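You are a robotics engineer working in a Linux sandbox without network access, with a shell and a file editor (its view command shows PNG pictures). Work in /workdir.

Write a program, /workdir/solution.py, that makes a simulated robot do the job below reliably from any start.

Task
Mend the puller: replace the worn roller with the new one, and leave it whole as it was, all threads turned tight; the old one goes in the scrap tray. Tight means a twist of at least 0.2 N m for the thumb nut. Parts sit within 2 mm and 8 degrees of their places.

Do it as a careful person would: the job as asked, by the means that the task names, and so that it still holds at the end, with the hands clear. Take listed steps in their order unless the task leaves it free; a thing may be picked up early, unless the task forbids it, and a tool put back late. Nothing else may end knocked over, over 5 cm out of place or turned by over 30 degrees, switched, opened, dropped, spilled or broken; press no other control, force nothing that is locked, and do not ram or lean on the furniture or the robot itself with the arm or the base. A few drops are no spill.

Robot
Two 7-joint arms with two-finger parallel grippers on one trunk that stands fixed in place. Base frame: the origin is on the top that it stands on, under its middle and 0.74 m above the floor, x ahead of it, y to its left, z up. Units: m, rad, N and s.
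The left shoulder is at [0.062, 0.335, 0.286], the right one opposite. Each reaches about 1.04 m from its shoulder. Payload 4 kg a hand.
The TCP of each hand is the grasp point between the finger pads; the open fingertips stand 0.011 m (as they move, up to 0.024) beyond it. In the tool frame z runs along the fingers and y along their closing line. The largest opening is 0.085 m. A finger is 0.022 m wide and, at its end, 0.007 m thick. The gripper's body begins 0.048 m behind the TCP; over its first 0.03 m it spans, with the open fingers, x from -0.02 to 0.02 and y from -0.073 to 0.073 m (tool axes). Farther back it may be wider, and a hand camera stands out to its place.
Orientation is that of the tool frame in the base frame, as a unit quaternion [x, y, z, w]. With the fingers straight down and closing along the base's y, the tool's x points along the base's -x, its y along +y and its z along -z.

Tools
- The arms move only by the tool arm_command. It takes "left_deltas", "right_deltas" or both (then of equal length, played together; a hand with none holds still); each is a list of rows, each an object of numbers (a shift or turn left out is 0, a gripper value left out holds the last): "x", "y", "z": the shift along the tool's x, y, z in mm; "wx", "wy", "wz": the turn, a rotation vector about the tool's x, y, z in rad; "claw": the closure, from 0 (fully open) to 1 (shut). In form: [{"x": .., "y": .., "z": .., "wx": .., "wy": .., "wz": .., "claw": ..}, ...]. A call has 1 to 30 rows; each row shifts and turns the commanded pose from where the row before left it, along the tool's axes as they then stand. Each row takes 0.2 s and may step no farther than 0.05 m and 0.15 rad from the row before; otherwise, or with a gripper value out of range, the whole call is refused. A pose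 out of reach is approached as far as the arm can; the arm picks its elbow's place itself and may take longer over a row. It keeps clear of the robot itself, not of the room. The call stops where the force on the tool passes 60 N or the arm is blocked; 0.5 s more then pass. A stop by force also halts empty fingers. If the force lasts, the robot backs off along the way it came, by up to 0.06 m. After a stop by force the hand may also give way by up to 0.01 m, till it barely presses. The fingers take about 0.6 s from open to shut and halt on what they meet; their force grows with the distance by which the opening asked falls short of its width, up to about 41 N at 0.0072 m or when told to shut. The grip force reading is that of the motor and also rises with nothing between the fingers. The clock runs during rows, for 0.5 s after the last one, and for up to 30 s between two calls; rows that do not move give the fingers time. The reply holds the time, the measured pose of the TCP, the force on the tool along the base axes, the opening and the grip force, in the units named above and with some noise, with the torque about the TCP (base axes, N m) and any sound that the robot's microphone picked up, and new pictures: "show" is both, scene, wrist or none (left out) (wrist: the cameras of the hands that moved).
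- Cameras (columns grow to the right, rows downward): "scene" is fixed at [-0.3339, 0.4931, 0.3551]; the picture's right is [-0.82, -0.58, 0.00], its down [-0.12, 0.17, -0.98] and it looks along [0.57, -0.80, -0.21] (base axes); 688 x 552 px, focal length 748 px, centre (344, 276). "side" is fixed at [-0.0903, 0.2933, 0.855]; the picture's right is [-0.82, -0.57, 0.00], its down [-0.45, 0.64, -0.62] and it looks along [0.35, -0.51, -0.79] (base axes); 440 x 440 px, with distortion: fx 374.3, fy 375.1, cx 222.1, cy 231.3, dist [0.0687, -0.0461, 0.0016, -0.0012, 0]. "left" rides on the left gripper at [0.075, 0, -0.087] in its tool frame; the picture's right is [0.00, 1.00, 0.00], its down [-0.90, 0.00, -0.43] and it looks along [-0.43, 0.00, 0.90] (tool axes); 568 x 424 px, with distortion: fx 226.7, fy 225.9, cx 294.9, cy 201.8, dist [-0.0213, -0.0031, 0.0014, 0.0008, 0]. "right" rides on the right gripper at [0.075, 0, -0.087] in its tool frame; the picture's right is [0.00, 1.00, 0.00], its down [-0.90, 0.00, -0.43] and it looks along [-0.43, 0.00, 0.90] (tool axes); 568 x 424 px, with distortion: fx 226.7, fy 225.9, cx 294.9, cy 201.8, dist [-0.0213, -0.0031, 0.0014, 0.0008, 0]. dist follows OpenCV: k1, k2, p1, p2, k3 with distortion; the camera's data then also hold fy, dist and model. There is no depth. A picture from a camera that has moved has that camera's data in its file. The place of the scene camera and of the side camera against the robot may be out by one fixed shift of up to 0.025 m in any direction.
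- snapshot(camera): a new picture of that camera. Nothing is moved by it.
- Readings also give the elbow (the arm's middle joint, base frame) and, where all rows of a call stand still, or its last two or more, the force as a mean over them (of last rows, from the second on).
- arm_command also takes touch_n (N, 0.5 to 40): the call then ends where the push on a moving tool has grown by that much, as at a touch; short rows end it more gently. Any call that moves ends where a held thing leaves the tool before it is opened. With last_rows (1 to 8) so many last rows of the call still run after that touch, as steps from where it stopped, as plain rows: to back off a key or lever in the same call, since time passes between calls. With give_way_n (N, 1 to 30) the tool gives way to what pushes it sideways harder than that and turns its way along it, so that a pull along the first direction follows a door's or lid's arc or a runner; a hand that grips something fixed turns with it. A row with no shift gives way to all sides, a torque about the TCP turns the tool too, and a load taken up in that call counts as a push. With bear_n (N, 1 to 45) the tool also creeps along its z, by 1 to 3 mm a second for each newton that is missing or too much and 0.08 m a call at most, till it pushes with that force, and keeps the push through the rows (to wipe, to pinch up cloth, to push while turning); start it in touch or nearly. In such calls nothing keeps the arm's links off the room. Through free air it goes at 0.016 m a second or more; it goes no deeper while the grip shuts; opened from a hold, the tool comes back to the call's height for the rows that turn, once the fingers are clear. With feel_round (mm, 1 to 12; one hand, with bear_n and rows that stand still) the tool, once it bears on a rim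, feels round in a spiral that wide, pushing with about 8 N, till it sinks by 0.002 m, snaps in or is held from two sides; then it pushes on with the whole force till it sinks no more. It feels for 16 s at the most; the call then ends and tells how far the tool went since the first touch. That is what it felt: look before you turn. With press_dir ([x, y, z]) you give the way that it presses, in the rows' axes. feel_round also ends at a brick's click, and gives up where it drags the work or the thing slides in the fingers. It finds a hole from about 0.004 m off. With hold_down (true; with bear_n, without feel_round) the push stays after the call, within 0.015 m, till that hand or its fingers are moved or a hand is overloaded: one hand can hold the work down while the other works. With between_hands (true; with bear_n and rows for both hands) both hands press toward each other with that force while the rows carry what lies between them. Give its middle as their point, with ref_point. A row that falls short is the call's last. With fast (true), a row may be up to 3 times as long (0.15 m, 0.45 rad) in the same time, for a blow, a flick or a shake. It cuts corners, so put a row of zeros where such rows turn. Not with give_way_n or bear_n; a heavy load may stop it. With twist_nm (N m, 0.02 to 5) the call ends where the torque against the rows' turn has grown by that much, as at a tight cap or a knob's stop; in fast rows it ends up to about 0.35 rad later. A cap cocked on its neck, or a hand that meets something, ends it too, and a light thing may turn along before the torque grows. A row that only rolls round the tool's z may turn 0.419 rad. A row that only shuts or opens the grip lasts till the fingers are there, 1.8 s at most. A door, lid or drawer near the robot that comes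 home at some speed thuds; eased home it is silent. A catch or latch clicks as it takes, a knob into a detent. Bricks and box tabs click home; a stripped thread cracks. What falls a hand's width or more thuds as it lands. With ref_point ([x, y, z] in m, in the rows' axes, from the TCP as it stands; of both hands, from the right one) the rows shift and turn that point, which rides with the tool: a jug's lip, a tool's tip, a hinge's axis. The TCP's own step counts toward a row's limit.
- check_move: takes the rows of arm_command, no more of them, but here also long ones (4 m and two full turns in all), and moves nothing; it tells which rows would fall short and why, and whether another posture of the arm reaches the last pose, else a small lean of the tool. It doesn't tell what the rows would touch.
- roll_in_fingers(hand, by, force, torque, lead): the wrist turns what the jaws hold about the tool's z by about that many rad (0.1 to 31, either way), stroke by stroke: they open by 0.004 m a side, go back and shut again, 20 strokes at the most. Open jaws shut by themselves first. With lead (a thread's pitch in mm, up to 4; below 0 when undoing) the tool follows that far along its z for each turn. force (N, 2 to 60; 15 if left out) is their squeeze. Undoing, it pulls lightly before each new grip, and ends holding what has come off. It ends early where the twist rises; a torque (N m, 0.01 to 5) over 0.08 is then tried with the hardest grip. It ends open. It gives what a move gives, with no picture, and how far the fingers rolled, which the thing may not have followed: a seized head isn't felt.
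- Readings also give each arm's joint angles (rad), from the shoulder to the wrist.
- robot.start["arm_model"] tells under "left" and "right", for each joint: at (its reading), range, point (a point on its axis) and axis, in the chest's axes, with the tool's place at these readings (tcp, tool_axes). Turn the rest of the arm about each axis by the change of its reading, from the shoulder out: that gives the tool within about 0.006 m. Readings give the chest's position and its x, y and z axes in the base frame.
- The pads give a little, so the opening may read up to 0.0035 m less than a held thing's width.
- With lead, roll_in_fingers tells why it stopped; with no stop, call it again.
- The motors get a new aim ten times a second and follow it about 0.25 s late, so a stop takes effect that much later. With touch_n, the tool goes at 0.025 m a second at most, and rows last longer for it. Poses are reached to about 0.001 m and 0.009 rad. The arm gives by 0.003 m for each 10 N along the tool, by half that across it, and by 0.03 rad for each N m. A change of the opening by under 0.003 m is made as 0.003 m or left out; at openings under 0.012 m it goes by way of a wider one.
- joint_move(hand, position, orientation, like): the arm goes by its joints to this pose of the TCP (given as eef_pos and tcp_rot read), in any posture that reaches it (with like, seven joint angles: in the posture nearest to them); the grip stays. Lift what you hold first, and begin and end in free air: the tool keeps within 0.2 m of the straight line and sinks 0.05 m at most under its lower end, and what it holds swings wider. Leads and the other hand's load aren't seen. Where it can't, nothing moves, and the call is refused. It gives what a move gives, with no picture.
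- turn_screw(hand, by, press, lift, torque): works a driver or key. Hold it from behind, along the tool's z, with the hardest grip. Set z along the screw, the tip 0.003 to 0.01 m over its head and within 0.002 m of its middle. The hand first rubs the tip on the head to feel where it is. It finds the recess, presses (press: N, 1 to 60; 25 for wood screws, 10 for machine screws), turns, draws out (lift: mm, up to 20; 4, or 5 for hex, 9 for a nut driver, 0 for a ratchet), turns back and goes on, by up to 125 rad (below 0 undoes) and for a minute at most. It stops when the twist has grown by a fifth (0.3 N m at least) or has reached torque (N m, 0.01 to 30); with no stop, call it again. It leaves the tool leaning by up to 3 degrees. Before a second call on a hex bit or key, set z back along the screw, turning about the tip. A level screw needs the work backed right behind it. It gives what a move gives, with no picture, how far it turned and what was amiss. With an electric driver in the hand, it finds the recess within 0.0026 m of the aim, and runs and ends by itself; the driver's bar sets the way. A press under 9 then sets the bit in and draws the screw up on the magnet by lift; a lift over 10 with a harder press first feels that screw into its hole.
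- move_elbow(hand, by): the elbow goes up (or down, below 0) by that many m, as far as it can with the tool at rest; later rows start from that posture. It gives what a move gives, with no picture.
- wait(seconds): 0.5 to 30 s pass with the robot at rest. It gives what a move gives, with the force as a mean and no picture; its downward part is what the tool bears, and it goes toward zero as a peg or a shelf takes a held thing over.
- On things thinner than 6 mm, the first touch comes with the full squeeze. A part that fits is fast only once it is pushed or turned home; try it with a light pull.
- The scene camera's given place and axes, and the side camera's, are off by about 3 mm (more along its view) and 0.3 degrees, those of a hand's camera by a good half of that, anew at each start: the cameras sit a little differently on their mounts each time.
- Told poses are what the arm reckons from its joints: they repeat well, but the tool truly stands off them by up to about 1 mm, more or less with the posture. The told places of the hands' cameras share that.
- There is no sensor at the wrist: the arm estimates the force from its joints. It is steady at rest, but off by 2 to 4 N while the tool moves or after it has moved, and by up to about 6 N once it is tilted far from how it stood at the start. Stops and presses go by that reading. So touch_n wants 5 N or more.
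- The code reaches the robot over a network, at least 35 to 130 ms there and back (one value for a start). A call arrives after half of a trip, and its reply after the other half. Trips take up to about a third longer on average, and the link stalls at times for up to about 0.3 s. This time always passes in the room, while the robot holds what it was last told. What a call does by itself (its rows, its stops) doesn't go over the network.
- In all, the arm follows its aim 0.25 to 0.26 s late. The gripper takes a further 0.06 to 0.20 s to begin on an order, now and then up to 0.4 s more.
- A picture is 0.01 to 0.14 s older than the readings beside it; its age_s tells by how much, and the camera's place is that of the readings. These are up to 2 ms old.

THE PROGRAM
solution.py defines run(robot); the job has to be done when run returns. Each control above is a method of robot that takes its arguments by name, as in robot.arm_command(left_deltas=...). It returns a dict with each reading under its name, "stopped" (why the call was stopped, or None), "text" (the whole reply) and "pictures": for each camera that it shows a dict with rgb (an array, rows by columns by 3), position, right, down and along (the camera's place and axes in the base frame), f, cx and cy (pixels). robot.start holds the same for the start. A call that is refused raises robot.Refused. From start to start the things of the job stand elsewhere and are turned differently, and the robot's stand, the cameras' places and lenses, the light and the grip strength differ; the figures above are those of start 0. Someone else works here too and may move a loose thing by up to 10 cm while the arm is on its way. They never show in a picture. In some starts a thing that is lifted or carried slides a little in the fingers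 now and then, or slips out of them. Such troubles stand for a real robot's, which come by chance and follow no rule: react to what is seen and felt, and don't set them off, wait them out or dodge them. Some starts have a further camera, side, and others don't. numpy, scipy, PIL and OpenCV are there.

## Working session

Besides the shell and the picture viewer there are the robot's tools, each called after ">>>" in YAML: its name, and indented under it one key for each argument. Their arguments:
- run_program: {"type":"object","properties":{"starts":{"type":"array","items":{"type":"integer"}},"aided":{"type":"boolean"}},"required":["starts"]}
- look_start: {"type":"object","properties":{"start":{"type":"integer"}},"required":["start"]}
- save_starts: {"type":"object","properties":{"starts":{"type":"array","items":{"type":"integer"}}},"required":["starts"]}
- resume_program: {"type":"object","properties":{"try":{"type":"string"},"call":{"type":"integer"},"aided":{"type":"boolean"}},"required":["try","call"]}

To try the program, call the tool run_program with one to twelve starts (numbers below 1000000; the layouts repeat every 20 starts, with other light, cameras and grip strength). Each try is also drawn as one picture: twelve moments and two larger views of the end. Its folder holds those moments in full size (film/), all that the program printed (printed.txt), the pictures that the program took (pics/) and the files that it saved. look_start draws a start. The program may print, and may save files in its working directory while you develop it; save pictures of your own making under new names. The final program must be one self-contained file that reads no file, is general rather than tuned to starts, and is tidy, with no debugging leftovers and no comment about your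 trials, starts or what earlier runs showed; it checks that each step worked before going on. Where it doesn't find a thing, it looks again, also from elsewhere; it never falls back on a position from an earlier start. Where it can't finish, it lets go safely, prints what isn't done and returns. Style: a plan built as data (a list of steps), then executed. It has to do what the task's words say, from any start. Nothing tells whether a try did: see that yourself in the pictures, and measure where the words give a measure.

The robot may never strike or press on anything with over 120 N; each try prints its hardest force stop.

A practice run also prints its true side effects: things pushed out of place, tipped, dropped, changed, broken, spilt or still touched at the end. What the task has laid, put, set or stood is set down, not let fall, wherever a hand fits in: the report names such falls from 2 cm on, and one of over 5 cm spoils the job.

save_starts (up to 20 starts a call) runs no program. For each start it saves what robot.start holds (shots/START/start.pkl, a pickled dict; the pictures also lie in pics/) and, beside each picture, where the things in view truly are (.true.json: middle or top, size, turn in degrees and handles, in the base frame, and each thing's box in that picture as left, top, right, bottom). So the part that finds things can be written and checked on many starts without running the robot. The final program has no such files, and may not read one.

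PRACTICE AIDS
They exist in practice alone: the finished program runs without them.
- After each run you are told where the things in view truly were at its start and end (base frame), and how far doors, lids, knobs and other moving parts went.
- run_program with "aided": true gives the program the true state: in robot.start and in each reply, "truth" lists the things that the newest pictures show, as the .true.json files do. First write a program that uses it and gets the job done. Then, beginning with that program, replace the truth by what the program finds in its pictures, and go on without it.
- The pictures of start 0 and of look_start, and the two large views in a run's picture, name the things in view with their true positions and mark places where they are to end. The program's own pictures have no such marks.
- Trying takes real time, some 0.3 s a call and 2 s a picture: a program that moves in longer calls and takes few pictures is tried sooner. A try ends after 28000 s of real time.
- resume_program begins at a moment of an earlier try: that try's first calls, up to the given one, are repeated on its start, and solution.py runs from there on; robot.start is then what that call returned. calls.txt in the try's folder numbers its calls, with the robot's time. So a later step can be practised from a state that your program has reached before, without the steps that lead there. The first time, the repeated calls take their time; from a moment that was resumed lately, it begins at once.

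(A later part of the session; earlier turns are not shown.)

>>> run_program:
  starts: [40,55,56,51,48,53,57,58,59,46,41,50]
  aided: true

```text
start 40: the program ran to its end; ended at 974 s after 584 calls; force stops 0; side effects: none; picture: runs/014_start40/film.png
truly, at the start (base frame, m): roller middle [0.101, -0.23, 0.015], turned -30.0 degrees; knurled wheel middle [0.14, 0.008, 0.029], turned -90.0 degrees; bearing plate middle [0.14, 0.025, 0.049], turned -90.0 degrees; large gear middle [0.14, 0.04, 0.058], turned -90.0 degrees; small gear middle [0.14, 0.008, 0.058], turned -90.0 degrees; gear cover middle [0.14, 0.025, 0.071], turned -90.0 degrees; spacer middle [0.14, 0.085, 0.06], turned -90.0 degrees; thumb nut middle [0.14, 0.085, 0.082], turned -90.0 degrees; thumb nut middle [0.14, -0.035, 0.082], turned -90.0 degrees; worn roller middle [0.14, 0.04, 0.029], turned -90.0 degrees; scrap top [0.27, -0.29, 0.004], turned -90.0 degrees; elastic puller leaflet middle [0.429, -0.115, 0.133], turned -90.0 degrees; scrap tray middle [0.27, -0.29, 0.014], turned -90.0 degrees
truly, at the end (base frame, m): roller middle [0.14, 0.04, 0.029], turned 15.0 degrees; knurled wheel middle [0.14, 0.008, 0.029], turned -90.0 degrees; bearing plate middle [0.14, 0.025, 0.049], turned -90.0 degrees; large gear middle [0.14, 0.04, 0.058], turned -89.0 degrees; small gear middle [0.14, 0.008, 0.058], turned -75.0 degrees; gear cover middle [0.139, 0.025, 0.071], turned -90.0 degrees; spacer middle [0.14, 0.085, 0.06], turned -91.0 degrees; thumb nut middle [0.14, 0.085, 0.082], turned 32.0 degrees; thumb nut middle [0.14, -0.035, 0.082], turned 33.0 degrees; worn roller middle [0.269, -0.288, 0.019], turned -45.0 degrees; scrap top [0.27, -0.29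, 0.004], turned -90.0 degrees; elastic puller leaflet middle [0.429, -0.115, 0.133], turned -90.0 degrees; tension unit leaflet middle [0.429, 0.485, 0.133], turned -90.0 degrees; scrap tray middle [0.27, -0.29, 0.014], turned -90.0 degrees
put_on: the bearing plate does not go down to its seat
The puller is mended and the worn roller is in the scrap tray.

start 55: the program ran to its end; ended at 1025 s after 611 calls; force stops 0; side effects: none; picture: runs/014_start55/film.png
truly, at the start (base frame, m): roller middle [0.087, -0.096, 0.015], turned 153.0 degrees; knurled wheel middle [0.14, 0.058, 0.029], turned -90.0 degrees; bearing plate middle [0.14, 0.075, 0.049], turned -90.0 degrees; large gear middle [0.14, 0.09, 0.058], turned -90.0 degrees; small gear middle [0.14, 0.058, 0.058], turned -90.0 degrees; gear cover middle [0.14, 0.075, 0.071], turned -90.0 degrees; spacer middle [0.14, 0.015, 0.06], turned -90.0 degrees; thumb nut middle [0.14, 0.135, 0.082], turned -90.0 degrees; thumb nut middle [0.14, 0.015, 0.082], turned -90.0 degrees; worn roller middle [0.14, 0.09, 0.029], turned -90.0 degrees; scrap top [0.231, -0.178, 0.004], turned 76.0 degrees; elastic puller leaflet middle [0.402, -0.02, 0.133], turned -90.0 degrees; scrap tray middle [0.231, -0.178, 0.014], turned 76.0 degrees; tension unit leaflet middle [0.429, 0.535, 0.133], turned -90.0 degrees
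truly, at the end (base frame, m): roller middle [0.14, 0.09, 0.029], turned 168.0 degrees; knurled wheel middle [0.14, 0.058, 0.029], turned -90.0 degrees; bearing plate middle [0.14, 0.075, 0.049], turned -90.0 degrees; large gear middle [0.14, 0.09, 0.058], turned -75.0 degrees; small gear middle [0.14, 0.058, 0.058], turned -105.0 degrees; gear cover middle [0.139, 0.076, 0.071], turned -90.0 degrees; spacer middle [0.14, 0.135, 0.06], turned -90.0 degrees; spacer middle [0.14, 0.015, 0.06], turned -90.0 degrees; thumb nut middle [0.14, 0.135, 0.082], turned 33.0 degrees; thumb nut middle [0.14, 0.015, 0.082], turned -75.0 degrees; worn roller middle [0.229, -0.176, 0.019], turned -90.0 degrees; scrap top [0.231, -0.178, 0.004], turned 76.0 degrees; elastic puller leaflet middle [0.402, -0.02, 0.133], turned -90.0 degrees; tension unit leaflet middle [0.429, 0.535, 0.133], turned -90.0 degrees; scrap tray middle [0.231, -0.178, 0.014], turned 76.0 degrees
put_on: the bearing plate does not go down to its seat
put_on: the gear cover does not go down to its seat
put_on: stopped in row 3 (right hand): the held thing left the tool; the commanded pose is now the measured one
The puller is mended and the worn roller is in the scrap tray.

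start 56: the program ran to its end; ended at 180 s after 73 calls; force stops 0; side effects: none; picture: runs/014_start56/film.png
truly, at the start (base frame, m): roller middle [0.278, 0.037, 0.015], turned 111.0 degrees; knurled wheel middle [0.14, 0.058, 0.029], turned -90.0 degrees; bearing plate middle [0.14, 0.075, 0.049], turned -90.0 degrees; large gear middle [0.14, 0.09, 0.058], turned -90.0 degrees; small gear middle [0.14, 0.058, 0.058], turned -90.0 degrees; gear cover middle [0.14, 0.075, 0.071], turned -90.0 degrees; spacer middle [0.14, 0.015, 0.06], turned -90.0 degrees; thumb nut middle [0.14, 0.135, 0.082], turned -90.0 degrees; thumb nut middle [0.14, 0.015, 0.082], turned -90.0 degrees; worn roller middle [0.14, 0.09, 0.029], turned -90.0 degrees; scrap top [0.184, -0.106, 0.004], turned -16.0 degrees; elastic puller leaflet middle [0.429, -0.065, 0.133], turned -90.0 degrees; tension unit leaflet middle [0.429, 0.535, 0.133], turned -90.0 degrees; scrap tray middle [0.184, -0.106, 0.014], turned -16.0 degrees
truly, at the end (base frame, m): roller middle [0.278, 0.037, 0.015], turned 111.0 degrees; knurled wheel middle [0.14, 0.058, 0.029], turned -90.0 degrees; bearing plate middle [0.14, 0.075, 0.049], turned -90.0 degrees; large gear middle [0.14, 0.09, 0.058], turned -90.0 degrees; small gear middle [0.14, 0.058, 0.058], turned -90.0 degrees; gear cover middle [0.14, 0.075, 0.071], turned -90.0 degrees; spacer middle [0.14, 0.015, 0.06], turned -90.0 degrees; thumb nut middle [0.14, 0.135, 0.082], turned -90.0 degrees; thumb nut middle [0.14, 0.015, 0.09], turned 97.0 degrees; worn roller middle [0.14, 0.09, 0.029], turned -90.0 degrees; scrap top [0.184, -0.106, 0.004], turned -16.0 degrees; elastic puller leaflet middle [0.429,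 -0.065, 0.133], turned -90.0 degrees; scrap tray middle [0.184, -0.106, 0.014], turned -16.0 degrees; tension unit leaflet middle [0.429, 0.535, 0.133], turned -90.0 degrees
take_off: the right thumb nut is not between the fingers
take_off: there is no room for the hand
take_off: there is no room for the hand
take_off: there is no room for the hand
take_off: there is no room for the hand
take_off: there is no room for the hand
take_off: there is no room for the hand
take_off: there is no room for the hand
Not done: take_off right thumb nut; unscrew left thumb nut; take_off left thumb nut; take_off gear cover; take_off right spacer; take_off left spacer; take_off small gear; take_off large gear; take_off bearing plate; scrap worn roller; put_on new roller; put_on bearing plate; put_on large gear; put_on small gear; put_on left spacer; put_on right spacer; put_on gear cover; put_on left thumb nut; screw_tight left thumb nut; put_on right thumb nut; screw_tight right thumb nut; withdraw

start 51: the program ran to its end; ended at 1040 s after 672 calls; force stops 0; side effects: none; picture: runs/014_start51/film.png
truly, at the start (base frame, m): roller middle [0.144, -0.2, 0.015], turned 17.0 degrees; knurled wheel middle [0.14, 0.058, 0.029], turned -90.0 degrees; bearing plate middle [0.14, 0.075, 0.049], turned -90.0 degrees; large gear middle [0.14, 0.09, 0.058], turned -90.0 degrees; small gear middle [0.14, 0.058, 0.058], turned -90.0 degrees; gear cover middle [0.14, 0.075, 0.071], turned -90.0 degrees; spacer middle [0.14, 0.135, 0.06], turned -90.0 degrees; thumb nut middle [0.14, 0.135, 0.082], turned -90.0 degrees; thumb nut middle [0.14, 0.015, 0.082], turned -90.0 degrees; worn roller middle [0.14, 0.09, 0.029], turned -90.0 degrees; scrap top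 [0.27, -0.24, 0.004], turned -90.0 degrees; elastic puller leaflet middle [0.432, -0.099, 0.133], turned -89.0 degrees; scrap tray middle [0.27, -0.24, 0.014], turned -90.0 degrees; tension unit leaflet middle [0.429, 0.535, 0.133], turned -90.0 degrees
truly, at the end (base frame, m): roller middle [0.14, 0.09, 0.029], turned 17.0 degrees; knurled wheel middle [0.14, 0.058, 0.029], turned -90.0 degrees; bearing plate middle [0.14, 0.075, 0.049], turned -90.0 degrees; large gear middle [0.14, 0.09, 0.058], turned -90.0 degrees; small gear middle [0.14, 0.058, 0.058], turned -90.0 degrees; gear cover middle [0.14, 0.075, 0.071], turned -90.0 degrees; spacer middle [0.14, 0.135, 0.06], turned -90.0 degrees; thumb nut middle [0.14, 0.135, 0.082], turned 37.0 degrees; thumb nut middle [0.14, 0.015, 0.082], turned 34.0 degrees; worn roller middle [0.27, -0.239, 0.019], turned -105.0 degrees; scrap top [0.27, -0.24, 0.004], turned -90.0 degrees; elastic puller leaflet middle [0.432, -0.099, 0.133], turned -89.0 degrees; tension unit leaflet middle [0.429, 0.535, 0.133], turned -90.0 degrees; scrap tray middle [0.27, -0.24, 0.014], turned -90.0 degrees
put_on: the bearing plate does not go down to its seat
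put_on: the bearing plate does not go down to its seat
put_on: the gear cover does not go down to its seat
put_on: the gear cover does not go down to its seat
put_on: the gear cover does not go down to its seat
The puller is mended and the worn roller is in the scrap tray.

start 48: the program ran to its end; ended at 865 s after 527 calls; force stops 0; side effects: none; picture: runs/014_start48/film.png
truly, at the start (base frame, m): roller middle [0.408, 0.001, 0.015], turned 173.0 degrees; knurled wheel middle [0.29, 0.008, 0.029], turned -90.0 degrees; bearing plate middle [0.29, 0.025, 0.049], turned -90.0 degrees; large gear middle [0.29, 0.04, 0.058], turned -90.0 degrees; gear cover middle [0.29, 0.025, 0.071], turned -90.0 degrees; spacer middle [0.29, -0.035, 0.06], turned -90.0 degrees; thumb nut middle [0.29, 0.085, 0.082], turned -90.0 degrees; thumb nut middle [0.29, -0.035, 0.082], turned -90.0 degrees; worn roller middle [0.29, 0.04, 0.029], turned -90.0 degrees; scrap top [0.327, -0.177, 0.004], turned -148.0 degrees; elastic puller leaflet middle [0.569, -0.166, 0.133], turned -91.0 degrees; scrap tray middle [0.327, -0.177, 0.014], turned -148.0 degrees; tension unit leaflet middle [0.579, 0.485, 0.133], turned -90.0 degrees
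truly, at the end (base frame, m): roller middle [0.29, 0.04, 0.029], turned 80.0 degrees; knurled wheel middle [0.29, 0.008, 0.029], turned -90.0 degrees; bearing plate middle [0.29, 0.025, 0.049], turned -90.0 degrees; large gear middle [0.29, 0.04, 0.058], turned -90.0 degrees; gear cover middle [0.29, 0.025, 0.071], turned -90.0 degrees; spacer middle [0.29, -0.035, 0.06], turned -91.0 degrees; thumb nut middle [0.29, 0.085, 0.082], turned 33.0 degrees; thumb nut middle [0.29, -0.035, 0.082], turned 35.0 degrees; worn roller middle [0.326, -0.177, 0.019], turned -90.0 degrees; scrap top [0.327, -0.177, 0.004], turned -148.0 degrees; scrap tray middle [0.327, -0.177, 0.014], turned -148.0 degrees; tension unit leaflet middle [0.579, 0.485, 0.133], turned -90.0 degrees; elastic puller leaflet middle [0.569, -0.166, 0.133], turned -91.0 degrees
put_on: the bearing plate does not go down to its seat
The puller is mended and the worn roller is in the scrap tray.

start 53: the program ran to its end; ended at 924 s after 559 calls; force stops 0; side effects: none; picture: runs/014_start53/film.png
truly, at the start (base frame, m): roller middle [0.334, -0.053, 0.015], turned -140.0 degrees; knurled wheel middle [0.24, 0.058, 0.029], turned -90.0 degrees; bearing plate middle [0.24, 0.075, 0.049], turned -90.0 degrees; large gear middle [0.24, 0.09, 0.058], turned -90.0 degrees; small gear middle [0.24, 0.058, 0.058], turned -90.0 degrees; gear cover middle [0.24, 0.075, 0.071], turned -90.0 degrees; spacer middle [0.24, 0.015, 0.06], turned -90.0 degrees; thumb nut middle [0.24, 0.135, 0.082], turned -90.0 degrees; thumb nut middle [0.24, 0.015, 0.082], turned -90.0 degrees; worn roller middle [0.24, 0.09, 0.029], turned -90.0 degrees; scrap top [0.354, -0.209, 0.004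], turned -171.0 degrees; elastic puller leaflet middle [0.529, -0.065, 0.133], turned -90.0 degrees; scrap tray middle [0.354, -0.209, 0.014], turned -171.0 degrees; tension unit leaflet middle [0.529, 0.535, 0.133], turned -90.0 degrees
truly, at the end (base frame, m): roller middle [0.24, 0.09, 0.029], turned -140.0 degrees; knurled wheel middle [0.24, 0.058, 0.029], turned -90.0 degrees; bearing plate middle [0.24, 0.075, 0.049], turned -90.0 degrees; large gear middle [0.24, 0.09, 0.058], turned -91.0 degrees; small gear middle [0.24, 0.058, 0.058], turned -90.0 degrees; gear cover middle [0.24, 0.075, 0.071], turned -90.0 degrees; spacer middle [0.24, 0.015, 0.06], turned -90.0 degrees; thumb nut middle [0.24, 0.135, 0.082], turned 32.0 degrees; thumb nut middle [0.24, 0.015, 0.082], turned 41.0 degrees; worn roller middle [0.355, -0.208, 0.019], turned -89.0 degrees; scrap top [0.354, -0.209, 0.004], turned -171.0 degrees; tension unit leaflet middle [0.529, 0.535, 0.133], turned -90.0 degrees; elastic puller leaflet middle [0.529, -0.065, 0.133], turned -90.0 degrees; scrap tray middle [0.354, -0.209, 0.014], turned -171.0 degrees
put_on: the bearing plate does not go down to its seat
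put_on: the bearing plate does not go down to its seat
The puller is mended and the worn roller is in the scrap tray.

start 57: the program ran to its end; ended at 673 s after 432 calls; force stops 0; side effects: none; picture: runs/014_start57/film.png
truly, at the start (base frame, m): roller middle [0.321, 0.128, 0.015], turned 149.0 degrees; knurled wheel middle [0.19, 0.008, 0.029], turned -90.0 degrees; bearing plate middle [0.19, 0.025, 0.049], turned -90.0 degrees; large gear middle [0.19, 0.04, 0.058], turned -90.0 degrees; small gear middle [0.19, 0.008, 0.058], turned -90.0 degrees; gear cover middle [0.19, 0.025, 0.071], turned -90.0 degrees; spacer middle [0.19, -0.035, 0.06], turned -90.0 degrees; thumb nut middle [0.19, 0.085, 0.082], turned -90.0 degrees; thumb nut middle [0.19, -0.035, 0.082], turned -90.0 degrees; worn roller middle [0.19, 0.04, 0.029], turned -90.0 degrees; scrap top [0.32, -0.29, 0.004], turned -90.0 degrees; elastic puller leaflet middle [0.479, -0.115, 0.133], turned -90.0 degrees; scrap tray middle [0.32, -0.29, 0.014], turned -90.0 degrees; tension unit leaflet middle [0.479, 0.485, 0.133], turned -90.0 degrees
truly, at the end (base frame, m): roller middle [0.19, 0.04, 0.029], turned 149.0 degrees; knurled wheel middle [0.19, 0.008, 0.029], turned -90.0 degrees; bearing plate middle [0.107, 0.109, 0.004], turned -90.0 degrees; large gear middle [0.26, -0.145, 0.005], turned -90.0 degrees; small gear middle [0.18, 0.143, 0.005], turned -45.0 degrees; gear cover middle [0.115, -0.073, 0.004], turned -89.0 degrees; spacer middle [0.278, 0.17, 0.007], turned -90.0 degrees; spacer middle [0.234, -0.109, 0.007], turned -90.0 degrees; thumb nut middle [0.179, -0.099, 0.008], turned 54.0 degrees; thumb nut middle [0.278, -0.091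, 0.008], turned 55.0 degrees; worn roller middle [0.321, -0.288, 0.019], turned -60.0 degrees; scrap top [0.32, -0.29, 0.004], turned -90.0 degrees; tension unit leaflet middle [0.479, 0.485, 0.133], turned -90.0 degrees; elastic puller leaflet middle [0.479, -0.115, 0.133], turned -90.0 degrees; scrap tray middle [0.32, -0.29, 0.014], turned -90.0 degrees
put_on: the bearing plate does not go down to its seat
put_on: the bearing plate does not go down to its seat
put_on: the bearing plate does not go down to its seat
put_on: the bearing plate does not go down to its seat
put_on: the bearing plate does not go down to its seat
put_on: the bearing plate does not go down to its seat
put_on: the bearing plate does not go down to its seat
put_on: the bearing plate does not go down to its seat
Not done: put_on bearing plate; put_on large gear; put_on small gear; put_on left spacer; put_on right spacer; put_on gear cover; put_on left thumb nut; screw_tight left thumb nut; put_on right thumb nut; screw_tight right thumb nut; withdraw

start 58: the program ran to its end; ended at 1070 s after 719 calls; force stops 0; side effects: none; picture: runs/014_start58/film.png
truly, at the start (base frame, m): roller middle [0.375, -0.082, 0.015], turned -75.0 degrees; knurled wheel middle [0.24, 0.058, 0.029], turned -90.0 degrees; bearing plate middle [0.24, 0.075, 0.049], turned -90.0 degrees; large gear middle [0.24, 0.09, 0.058], turned -90.0 degrees; gear cover middle [0.24, 0.075, 0.071], turned -90.0 degrees; spacer middle [0.24, 0.135, 0.06], turned -90.0 degrees; thumb nut middle [0.24, 0.135, 0.082], turned -90.0 degrees; thumb nut middle [0.24, 0.015, 0.082], turned -90.0 degrees; worn roller middle [0.24, 0.09, 0.029], turned -90.0 degrees; scrap top [0.37, -0.24, 0.004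], turned -90.0 degrees; elastic puller leaflet middle [0.529, -0.065, 0.133], turned -90.0 degrees; scrap tray middle [0.37, -0.24, 0.014], turned -90.0 degrees; tension unit leaflet middle [0.529, 0.535, 0.133], turned -90.0 degrees
truly, at the end (base frame, m): roller middle [0.24, 0.09, 0.029], turned -150.0 degrees; knurled wheel middle [0.24, 0.058, 0.029], turned -90.0 degrees; bearing plate middle [0.24, 0.075, 0.049], turned -90.0 degrees; large gear middle [0.24, 0.09, 0.058], turned -90.0 degrees; gear cover middle [0.24, 0.075, 0.071], turned -90.0 degrees; spacer middle [0.24, 0.135, 0.06], turned -90.0 degrees; thumb nut middle [0.24, 0.135, 0.082], turned 39.0 degrees; thumb nut middle [0.333, -0.036, 0.013], turned -33.0 degrees; worn roller middle [0.367, -0.238, 0.019], turned -105.0 degrees; scrap top [0.37, -0.24, 0.004], turned -90.0 degrees; tension unit leaflet middle [0.529, 0.535, 0.133], turned -90.0 degrees; elastic puller leaflet middle [0.529, -0.065, 0.133], turned -90.0 degrees; scrap tray middle [0.37, -0.24, 0.014], turned -90.0 degrees
put_on: stopped in row 3 (right hand): the held thing left the tool; the commanded pose is now the measured one
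put_on: the right thumb nut is nowhere to be seen
put_on: the right thumb nut does not go on
put_on: the right thumb nut is nowhere to be seen
put_on: the right thumb nut is nowhere to be seen
put_on: the right thumb nut is nowhere to be seen
put_on: the right thumb nut is nowhere to be seen
put_on: the right thumb nut is nowhere to be seen
Not done: put_on right thumb nut; screw_tight right thumb nut; withdraw

start 59: the program ran to its end; ended at 718 s after 430 calls; force stops 0; side effects: none; picture: runs/014_start59/film.png
truly, at the start (base frame, m): roller middle [0.198, -0.041, 0.015], turned 161.0 degrees; knurled wheel middle [0.24, 0.058, 0.029], turned -90.0 degrees; bearing plate middle [0.24, 0.075, 0.049], turned -90.0 degrees; large gear middle [0.24, 0.09, 0.058], turned -90.0 degrees; gear cover middle [0.24, 0.075, 0.071], turned -90.0 degrees; spacer middle [0.24, 0.015, 0.06], turned -90.0 degrees; thumb nut middle [0.24, 0.135, 0.082], turned -90.0 degrees; thumb nut middle [0.24, 0.015, 0.082], turned -90.0 degrees; worn roller middle [0.24, 0.09, 0.029], turned -90.0 degrees; scrap top [0.37, -0.24, 0.004], turned -90.0 degrees; elastic puller leaflet middle [0.53, -0.024, 0.133], turned -91.0 degrees; scrap tray middle [0.37, -0.24, 0.014], turned -90.0 degrees; tension unit leaflet middle [0.529, 0.535, 0.133], turned -90.0 degrees
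truly, at the end (base frame, m): roller middle [0.24, 0.09, 0.029], turned 161.0 degrees; knurled wheel middle [0.24, 0.058, 0.029], turned -90.0 degrees; bearing plate middle [0.24, 0.075, 0.049], turned -90.0 degrees; large gear middle [0.24, 0.09, 0.058], turned -90.0 degrees; gear cover middle [0.241, 0.076, 0.071], turned -90.0 degrees; spacer middle [0.24, 0.015, 0.06], turned -90.0 degrees; thumb nut middle [0.24, 0.135, 0.086], turned 62.0 degrees; thumb nut middle [0.332, -0.037, 0.008], turned 55.0 degrees; worn roller middle [0.371, -0.239, 0.019], turned -105.0 degrees; scrap top [0.37, -0.24, 0.004], turned -90.0 degrees; elastic puller leaflet middle [0.53, -0.024, 0.133], turned -91.0 degrees; tension unit leaflet middle [0.529, 0.535, 0.133], turned -90.0 degrees; scrap tray middle [0.37, -0.24, 0.014], turned -90.0 degrees
put_on: the bearing plate does not go down to its seat
screw_tight: the arm fell short
screw_tight: the arm fell short
screw_tight: the arm fell short
screw_tight: the arm fell short
screw_tight: the arm fell short
screw_tight: the arm fell short
screw_tight: the arm fell short
screw_tight: the arm fell short
While letting go: the arm fell short
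Not done: screw_tight left thumb nut; put_on right thumb nut; screw_tight right thumb nut; withdraw

start 46: the program ran to its end; ended at 913 s after 541 calls; force stops 0; side effects: none; picture: runs/014_start46/film.png
truly, at the start (base frame, m): roller middle [0.28, -0.146, 0.015], turned -12.0 degrees; knurled wheel middle [0.24, 0.058, 0.029], turned -90.0 degrees; bearing plate middle [0.24, 0.075, 0.049], turned -90.0 degrees; large gear middle [0.24, 0.09, 0.058], turned -90.0 degrees; small gear middle [0.24, 0.058, 0.058], turned -90.0 degrees; gear cover middle [0.24, 0.075, 0.071], turned -90.0 degrees; spacer middle [0.24, 0.015, 0.06], turned -90.0 degrees; thumb nut middle [0.24, 0.135, 0.082], turned -90.0 degrees; thumb nut middle [0.24, 0.015, 0.082], turned -90.0 degrees; worn roller middle [0.24, 0.09, 0.029], turned -90.0 degrees; scrap top [0.156, -0.012, 0.004], turned -93.0 degrees; elastic puller leaflet middle [0.479, 0.038, 0.133], turned -89.0 degrees; tension unit leaflet middle [0.529, 0.535, 0.133], turned -90.0 degrees; scrap tray middle [0.156, -0.012, 0.014], turned -93.0 degrees
truly, at the end (base frame, m): roller middle [0.24, 0.09, 0.029], turned -12.0 degrees; knurled wheel middle [0.24, 0.058, 0.029], turned -90.0 degrees; bearing plate middle [0.24, 0.075, 0.049], turned -90.0 degrees; large gear middle [0.24, 0.09, 0.058], turned -90.0 degrees; small gear middle [0.24, 0.058, 0.058], turned -90.0 degrees; gear cover middle [0.24, 0.075, 0.071], turned -90.0 degrees; spacer middle [0.24, 0.015, 0.06], turned -91.0 degrees; thumb nut middle [0.24, 0.135, 0.082], turned 32.0 degrees; thumb nut middle [0.24, 0.015, 0.082], turned -147.0 degrees; worn roller middle [0.157, -0.01, 0.019], turned -89.0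 degrees; scrap top [0.156, -0.012, 0.004], turned -93.0 degrees; scrap tray middle [0.156, -0.012, 0.014], turned -93.0 degrees; elastic puller leaflet middle [0.479, 0.038, 0.133], turned -89.0 degrees; tension unit leaflet middle [0.529, 0.535, 0.133], turned -90.0 degrees
take_off: stopped in row 4 (right hand): the held thing left the tool; the commanded pose is now the measured one
put_on: the gear cover does not go down to its seat
put_on: stopped in row 3 (right hand): the held thing left the tool; the commanded pose is now the measured one
put_on: stopped in row 1 (right hand): the held thing left the tool; the commanded pose is now the measured one
The puller is mended and the worn roller is in the scrap tray.

start 41: the program ran to its end; ended at 1244 s after 806 calls; force stops 0; side effects: none; picture: runs/014_start41/film.png
truly, at the start (base frame, m): roller middle [0.381, 0.095, 0.015], turned -44.0 degrees; knurled wheel middle [0.24, 0.008, 0.029], turned -90.0 degrees; bearing plate middle [0.24, 0.025, 0.049], turned -90.0 degrees; large gear middle [0.24, 0.04, 0.058], turned -90.0 degrees; small gear middle [0.24, 0.008, 0.058], turned -90.0 degrees; gear cover middle [0.24, 0.025, 0.071], turned -90.0 degrees; thumb nut middle [0.24, 0.085, 0.082], turned -90.0 degrees; thumb nut middle [0.24, -0.035, 0.082], turned -90.0 degrees; worn roller middle [0.24, 0.04, 0.029], turned -90.0 degrees; scrap top [0.37, -0.29, 0.004], turned -90.0 degrees; elastic puller leaflet middle [0.533, -0.126, 0.133], turned -89.0 degrees; scrap tray middle [0.37, -0.29, 0.014], turned -90.0 degrees; tension unit leaflet middle [0.529, 0.485, 0.133], turned -90.0 degrees
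truly, at the end (base frame, m): roller middle [0.24, 0.04, 0.029], turned -89.0 degrees; knurled wheel middle [0.24, 0.008, 0.029], turned -90.0 degrees; bearing plate middle [0.24, 0.025, 0.049], turned -90.0 degrees; large gear middle [0.24, 0.04, 0.058], turned -91.0 degrees; small gear middle [0.24, 0.008, 0.058], turned -90.0 degrees; gear cover middle [0.239, 0.025, 0.071], turned -90.0 degrees; thumb nut middle [0.24, 0.085, 0.082], turned 42.0 degrees; thumb nut middle [0.24, -0.035, 0.082], turned 34.0 degrees; worn roller middle [0.368, -0.289, 0.019], turned -105.0 degrees; scrap top [0.37, -0.29, 0.004], turned -90.0 degrees; tension unit leaflet middle [0.529, 0.485, 0.133], turned -90.0 degrees; elastic puller leaflet middle [0.533, -0.126, 0.133], turned -89.0 degrees; scrap tray middle [0.37, -0.29, 0.014], turned -90.0 degrees
put_on: stopped in row 2 (right hand): the force on the tool changed by as much as was asked; the commanded pose now lies on the row's line, as far along as the tool got
put_on: the bearing plate does not go down to its seat
put_on: the bearing plate does not go down to its seat
put_on: the bearing plate does not go down to its seat
put_on: the large gear has slid in the fingers
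put_on: the gear cover does not go down to its seat
put_on: the gear cover does not go down to its seat
put_on: the gear cover does not go down to its seat
put_on: the gear cover does not go down to its seat
put_on: the gear cover does not go down to its seat
put_on: the gear cover does not go down to its seat
put_on: the gear cover does not go down to its seat
The puller is mended and the worn roller is in the scrap tray.

start 50: the program ran to its end; ended at 922 s after 524 calls; force stops 0; side effects: none; picture: runs/014_start50/film.png
truly, at the start (base frame, m): roller middle [0.433, 0.027, 0.015], turned -52.0 degrees; knurled wheel middle [0.29, 0.058, 0.029], turned -90.0 degrees; bearing plate middle [0.29, 0.075, 0.049], turned -90.0 degrees; large gear middle [0.29, 0.09, 0.058], turned -90.0 degrees; small gear middle [0.29, 0.058, 0.058], turned -90.0 degrees; gear cover middle [0.29, 0.075, 0.071], turned -90.0 degrees; spacer middle [0.29, 0.135, 0.06], turned -90.0 degrees; thumb nut middle [0.29, 0.135, 0.082], turned -90.0 degrees; thumb nut middle [0.29, 0.015, 0.082], turned -90.0 degrees; worn roller middle [0.29, 0.09, 0.029], turned -90.0 degrees; scrap top [0.324, -0.137, 0.004], turned -80.0 degrees; elastic puller leaflet middle [0.582, -0.031, 0.133], turned -89.0 degrees; scrap tray middle [0.324, -0.137, 0.014], turned -80.0 degrees; tension unit leaflet middle [0.579, 0.535, 0.133], turned -90.0 degrees
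truly, at the end (base frame, m): roller middle [0.29, 0.09, 0.029], turned -127.0 degrees; knurled wheel middle [0.29, 0.058, 0.029], turned -90.0 degrees; bearing plate middle [0.29, 0.075, 0.049], turned -91.0 degrees; large gear middle [0.29, 0.09, 0.058], turned -90.0 degrees; gear cover middle [0.29, 0.075, 0.071], turned -91.0 degrees; spacer middle [0.29, 0.135, 0.06], turned -91.0 degrees; thumb nut middle [0.29, 0.135, 0.082], turned 34.0 degrees; thumb nut middle [0.29, 0.015, 0.082], turned 35.0 degrees; worn roller middle [0.321, -0.136, 0.019], turned -90.0 degrees; scrap top [0.324, -0.137, 0.004], turned -80.0 degrees; scrap tray middle [0.324, -0.137, 0.014], turned -80.0 degrees; tension unit leaflet middle [0.579, 0.535, 0.133], turned -90.0 degrees; elastic puller leaflet middle [0.582, -0.031, 0.133], turned -89.0 degrees
put_on: the gear cover does not go down to its seat
The puller is mended and the worn roller is in the scrap tray.
```

```bash
cd /workdir && for s in 57 41; do echo "=== $s"; grep -B7 "does not go down" runs/014_start$s/notes.txt | grep -E "TROUBLE" | head -0; awk '/STEP put_on (bearing|gear)/{p=1} /STEP put_on (large|left)/{p=0} p' runs/014_start$s/notes.txt | grep -v -E "match|best|STEP" | cut -c1-170 | head -64; done
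```

```text
=== 57
[226 t438]    fit 0.84 [106.9 106.3  -4.5]
[226 t438]    fit 0.77 [ 106.8  106.3 3138.4]
[226 t438]   locate bearing plate True [106.9 106.3   8. ] truth [107. 107.   4.] yaw -90.0 tilt 0
[229 t442]   hold bearing plate [ 0.1  0.  15.1] op 0.044 grip 48.8
[234 t447]    fit 0.85 [ 0.2  0.2 -0.2 -5.5  2.5]
[235 t448]   push [190.4  25.  114.6] off [-0.3  0.  -0. ] F [-0.1, -1.3, 1.1]
[236 t449]   push [190.4  25.  106.6] off [-0.3 -0.3  0.1] F [0.8, -0.6, 0.2]
[237 t450]    fit 0.89 [ 0.3  0.1 -0.4 -2.6  1.4]
[238 t451]    STOP stopped in row 4 (right hand): the force on the tool changed by as much as was asked; the commanded pose now lies on the row's line, as far along as t 
[238 t451]   push [190.4  25.   67.1] off [ 0.1  0.1 31.8] F [0.6, -1.3, 1.9]
[243 t458]   push [107.  106.9  22.1] off [0.7 0.9 1.1] F [0.3, -1.5, 4.9]
[246 t461]    fit 0.88 [107.7 107.9  -3.9]
[246 t461]    fit 0.71 [ 107.5  107.9 3138.4]
[246 t461]   locate bearing plate True [107.7 107.9   8. ] truth [107. 109.   4.] yaw -90.0 tilt 0
[246 t461] TROUBLE the bearing plate does not go down to its seat
[252 t467]    fit 0.85 [107.6 107.7  -2.4]
[252 t467]    fit 0.72 [ 107.5  107.7 3140.8]
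[252 t467]   locate bearing plate True [107.6 107.7   8. ] truth [107. 109.   4.] yaw -90.0 tilt 0
[255 t471]   hold bearing plate [-0.2 -0.  15.6] op 0.044 grip 49.0
[260 t476]    fit 0.87 [ 0.6  0.2 -0.4 -6.4  2.2]
[261 t477]   push [190.4  25.4 115.1] off [0.1 0.2 0.2] F [0.4, -0.8, 1.0]
[262 t478]   push [190.4  25.4 107.1] off [ 0.  -0.2 -0.3] F [0.4, -1.9, 1.0]
[263 t479]    fit 0.86 [ 0.7  0.1 -0.5 -3.3  0.9]
[264 t480]    STOP stopped in row 5 (right hand): the force on the tool changed by as much as was asked; the commanded pose now lies on the row's line, as far along as t 
[264 t480]   push [190.4  25.4  67.6] off [-0.1 -0.3 31.6] F [-0.1, -2.2, 1.1]
[269 t487]   push [107.  107.2  22.6] off [0.6 0.8 0.7] F [1.8, -1.5, 3.3]
[272 t490]    fit 0.84 [107.9 108.   -4.4]
[272 t490]    fit 0.77 [ 107.9  108.  3138.7]
[272 t490]   locate bearing plate True [107.9 108.    8. ] truth [107. 109.   4.] yaw -90.0 tilt 0
[272 t490] TROUBLE the bearing plate does not go down to its seat
[278 t496]    fit 0.85 [107.8 108.3  -2.8]
[278 t496]    fit 0.78 [ 107.6  108.2 3139.8]
[278 t496]   locate bearing plate True [107.8 108.3   8. ] truth [107. 109.   4.] yaw -90.0 tilt 0
[281 t500]   hold bearing plate [ 0.3 -0.  15.6] op 0.044 grip 48.9
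[286 t505]    fit 0.83 [ 0.   0.2 -0.4 -1.5  3.2]
[287 t506]   push [190.4  24.9 115.1] off [ 0.   0.1 -0.2] F [-0.6, -1.1, -0.2]
[288 t507]   push [190.4  24.9 107.1] off [ 0.5 -0.4 -0.2] F [1.1, -1.6, -0.3]
[289 t508]    fit 0.89 [ 0.   0.1 -0.6 -0.5  3. ]
[290 t510]    STOP stopped in row 4 (right hand): the force on the tool changed by as much as was asked; the commanded pose now lies on the row's line, as far along as t 
[290 t510]   push [190.4  24.9  67.6] off [ 0.   0.3 31.3] F [0.4, -1.2, 1.3]
[295 t516]   push [107.  106.7  22.6] off [0.4 0.4 0.7] F [1.6, -0.8, 2.7]
[298 t519]    fit 0.88 [107.4 107.   -2.1]
[298 t519]    fit 0.72 [ 107.2  107.  3140.3]
[298 t519]   locate bearing plate True [107.4 107.    8. ] truth [107. 108.   4.] yaw -90.0 tilt 0
[298 t519] TROUBLE the bearing plate does not go down to its seat
[304 t525]    fit 0.90 [107.5 106.9  -1.9]
[304 t525]    fit 0.79 [ 107.5  106.9 3140.2]
[304 t525]   locate bearing plate True [107.5 106.9   8. ] truth [107. 108.   4.] yaw -90.0 tilt 0
[307 t529]   hold bearing plate [-0.3  0.  15.4] op 0.044 grip 48.1
[312 t534]    fit 0.88 [ 0.6  0.2 -0.2 -0.6  2.2]
[313 t535]   push [190.4  25.5 114.9] off [ 0.1 -0.5 -0. ] F [-0.7, -0.7, 0.1]
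[314 t536]   push [190.4  25.5 106.9] off [ 0.  -0.4 -0.2] F [1.2, -1.0, 2.3]
[315 t537]    fit 0.89 [ 0.7  0.1 -0.4  0.8  1.6]
[316 t539]    STOP stopped in row 5 (right hand): the force on the tool changed by as much as was asked; the commanded pose now lies on the row's line, as far along as t 
[316 t539]   push [190.4  25.5  67.4] off [ 0.3 -0.1 31.7] F [-0.1, -2.7, 2.4]
[321 t545]   push [107.  107.3  22.4] off [-0. -0.  1.] F [1.4, -0.7, 2.2]
[324 t548]    fit 0.88 [107.1 107.3  -3.5]
[324 t548]    fit 0.78 [ 107.1  107.3 3138.8]
[324 t548]   locate bearing plate True [107.1 107.3   8. ] truth [107. 108.   4.] yaw -90.0 tilt 0
[324 t548] TROUBLE the bearing plate does not go down to its seat
[330 t554]    fit 0.83 [107.2 107.3  -4.9]
[330 t554]    fit 0.76 [ 107.1  107.3 3139.1]
[330 t554]   locate bearing plate True [107.2 107.3   8. ] truth [107. 108.   4.] yaw -90.0 tilt 0
[333 t558]   hold bearing plate [-0.2  0.  15.1] op 0.044 grip 48.4
=== 41
[229 t447]    fit 0.63 [ 350.1 -118.1 -525.3]
[229 t447]    fit 0.52 [ 350.1 -118.  2615.9]
[229 t447]   locate bearing plate True [ 350.1 -118.1    8. ] truth [ 350. -119.    4.] yaw -120.0 tilt 0
[231 t450]    STOP stopped in row 2 (right hand): the force on the tool changed by as much as was asked; the commanded pose now lies on the row's line, as far along as t 
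[231 t450] TROUBLE stopped in row 2 (right hand): the force on the tool changed by as much as was asked; the commanded pose now lies on the row's line, as far along as th
[237 t456]   locate bearing plate False [ 350.1 -118.1    8. ] truth [ 298. -160.    4.] yaw -120.0 tilt 0
[245 t466]    fit 0.75 [ 297.4 -160.  -524.5]
[245 t466]    fit 0.66 [ 297.3 -160.  2617.2]
[245 t466]   locate bearing plate True [ 297.4 -160.     8. ] truth [ 298. -160.    4.] yaw -120.0 tilt 0
[248 t470]   hold bearing plate [-0. -0. 22.] op 0.0439 grip 37.2
[253 t476]   push [ 321.1 -150.7   23.9] off [0.2 0.1 1.3] F [-0.2, -1.6, 2.8]
[256 t479]    fit 0.69 [ 314.4 -163.  -518.1]
[256 t479]    fit 0.59 [ 314.3 -163.  2623.6]
[256 t479]   locate bearing plate True [ 314.4 -163.     8. ] truth [ 315. -164.    4.] yaw -120.0 tilt 0
[261 t484]    fit 0.66 [ 315.1 -162.9 -520.7]
[261 t484]    fit 0.54 [ 315.1 -162.9 2621. ]
[261 t484]   locate bearing plate True [ 315.1 -162.9    8. ] truth [ 315. -164.    4.] yaw -120.0 tilt 0
[264 t488]   hold bearing plate [-0.   0.  15.8] op 0.0439 grip 36.7
[269 t494]    fit 0.80 [ 0.   0.1 -0.7  1.7  6.2]
[270 t495]   push [239.9  25.6 115.3] off [ 0.6 -0.3  0.1] F [0.6, 1.2, -0.4]
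[271 t497]   push [239.9  25.6 107.3] off [ 0.2 -0.2  0.1] F [1.0, -0.3, -2.0]
[272 t497]    fit 0.84 [ 0.   0.1 -0.9  5.2  4.6]
[273 t499]    STOP stopped in row 6 (right hand): the force on the tool changed by as much as was asked; the commanded pose now lies on the row's line, as far along as t 
[273 t499]   push [239.9  25.6  67.8] off [ 0.3 -0.1 25.5] F [0.0, -1.2, 1.6]
[278 t507]   push [395.  125.   22.8] off [0.3 0.2 1.2] F [0.7, 0.0, 2.7]
[281 t510]    fit 0.85 [395.2 124.5  -1.1]
[281 t510]    fit 0.75 [ 395.1  124.5 3141.7]
[281 t510]   locate bearing plate True [395.2 124.5   8. ] truth [396. 124.   4.] yaw -90.0 tilt 0
[281 t510] TROUBLE the bearing plate does not go down to its seat
[287 t516]    fit 0.78 [395.5 124.6  -2.9]
[287 t516]    fit 0.71 [ 395.3  124.7 3140. ]
[287 t516]   locate bearing plate True [395.5 124.6   8. ] truth [396. 124.   4.] yaw -90.0 tilt 0
[290 t520]   hold bearing plate [-0.1  0.  15.1] op 0.0439 grip 36.8
[295 t526]    fit 0.77 [ 0.1  0.1 -0.6  3.   0.9]
[296 t527]   push [239.9  25.7 114.6] off [ 0.   0.4 -0.6] F [1.1, -0.3, -1.1]
[297 t528]   push [239.9  25.7 106.6] off [-0.1 -0.6 -0.2] F [0.4, -0.2, -1.9]
[298 t529]    fit 0.86 [ 0.1  0.1 -0.7  5.   0. ]
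[299 t531]    STOP stopped in row 6 (right hand): the force on the tool changed by as much as was asked; the commanded pose now lies on the row's line, as far along as t 
[299 t531]   push [239.9  25.7  67.1] off [ 0.5  0.1 25. ] F [1.0, -0.3, 1.5]
[304 t539]   push [395.  125.1  22.1] off [0.1 0.5 2.9] F [1.5, -1.2, 2.6]
[307 t542]    fit 0.83 [395.3 125.5  -0.7]
[307 t542]    fit 0.69 [ 395.2  125.6 3141.8]
[307 t542]   locate bearing plate True [395.3 125.5   8. ] truth [395. 125.   4.] yaw -90.0 tilt 0
[307 t542] TROUBLE the bearing plate does not go down to its seat
[313 t548]    fit 0.78 [395.3 125.6  -3.2]
[313 t548]    fit 0.75 [ 395.2  125.7 3140.2]
[313 t548]   locate bearing plate True [395.3 125.6   8. ] truth [395. 125.   4.] yaw -90.0 tilt 0
[316 t552]   hold bearing plate [-0.2  0.  15.2] op 0.0439 grip 36.6
[321 t558]    fit 0.78 [-0.   0.2 -0.5  0.5 -0.9]
[322 t559]   push [239.9  25.8 114.7] off [ 0.4 -0.3 -0.2] F [0.6, -0.6, -0.8]
[323 t561]   push [239.9  25.8 106.7] off [ 0.1  0.2 -0.2] F [0.7, 0.0, -1.6]
[324 t562]    fit 0.85 [-0.   0.1 -0.8  2.4 -2.1]
[325 t564]    STOP stopped in row 8 (right hand): the force on the tool changed by as much as was asked; the commanded pose now lies on the row's line, as far along as t 
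[325 t564]   push [239.9  25.8  67.2] off [ 0.   0.1 15. ] F [0.4, -0.2, -4.7]
[330 t572]   push [395.  125.2  22.2] off [0.4 0.9 3.7] F [0.9, -0.7, 2.4]
[333 t575]    fit 0.87 [395.3 125.8  -0.5]
[333 t575]    fit 0.73 [ 395.2  125.8 3142.3]
[333 t575]   locate bearing plate True [395.3 125.8   8. ] truth [396. 125.   4.] yaw -90.0 tilt 0
[333 t575] TROUBLE the bearing plate does not go down to its seat
[339 t581]    fit 0.83 [395.2 126.   -0.5]
[339 t581]    fit 0.67 [ 395.   126.  3142.1]
[339 t581]   locate bearing plate True [395.2 126.    8. ] truth [396. 125.   4.] yaw -90.0 tilt 0
[342 t585]   hold bearing plate [ 0.2  0.  15.7] op 0.0439 grip 36.7
[347 t591]    fit 0.81 [-0.4  0.1 -0.8  1.1  5.8]
```

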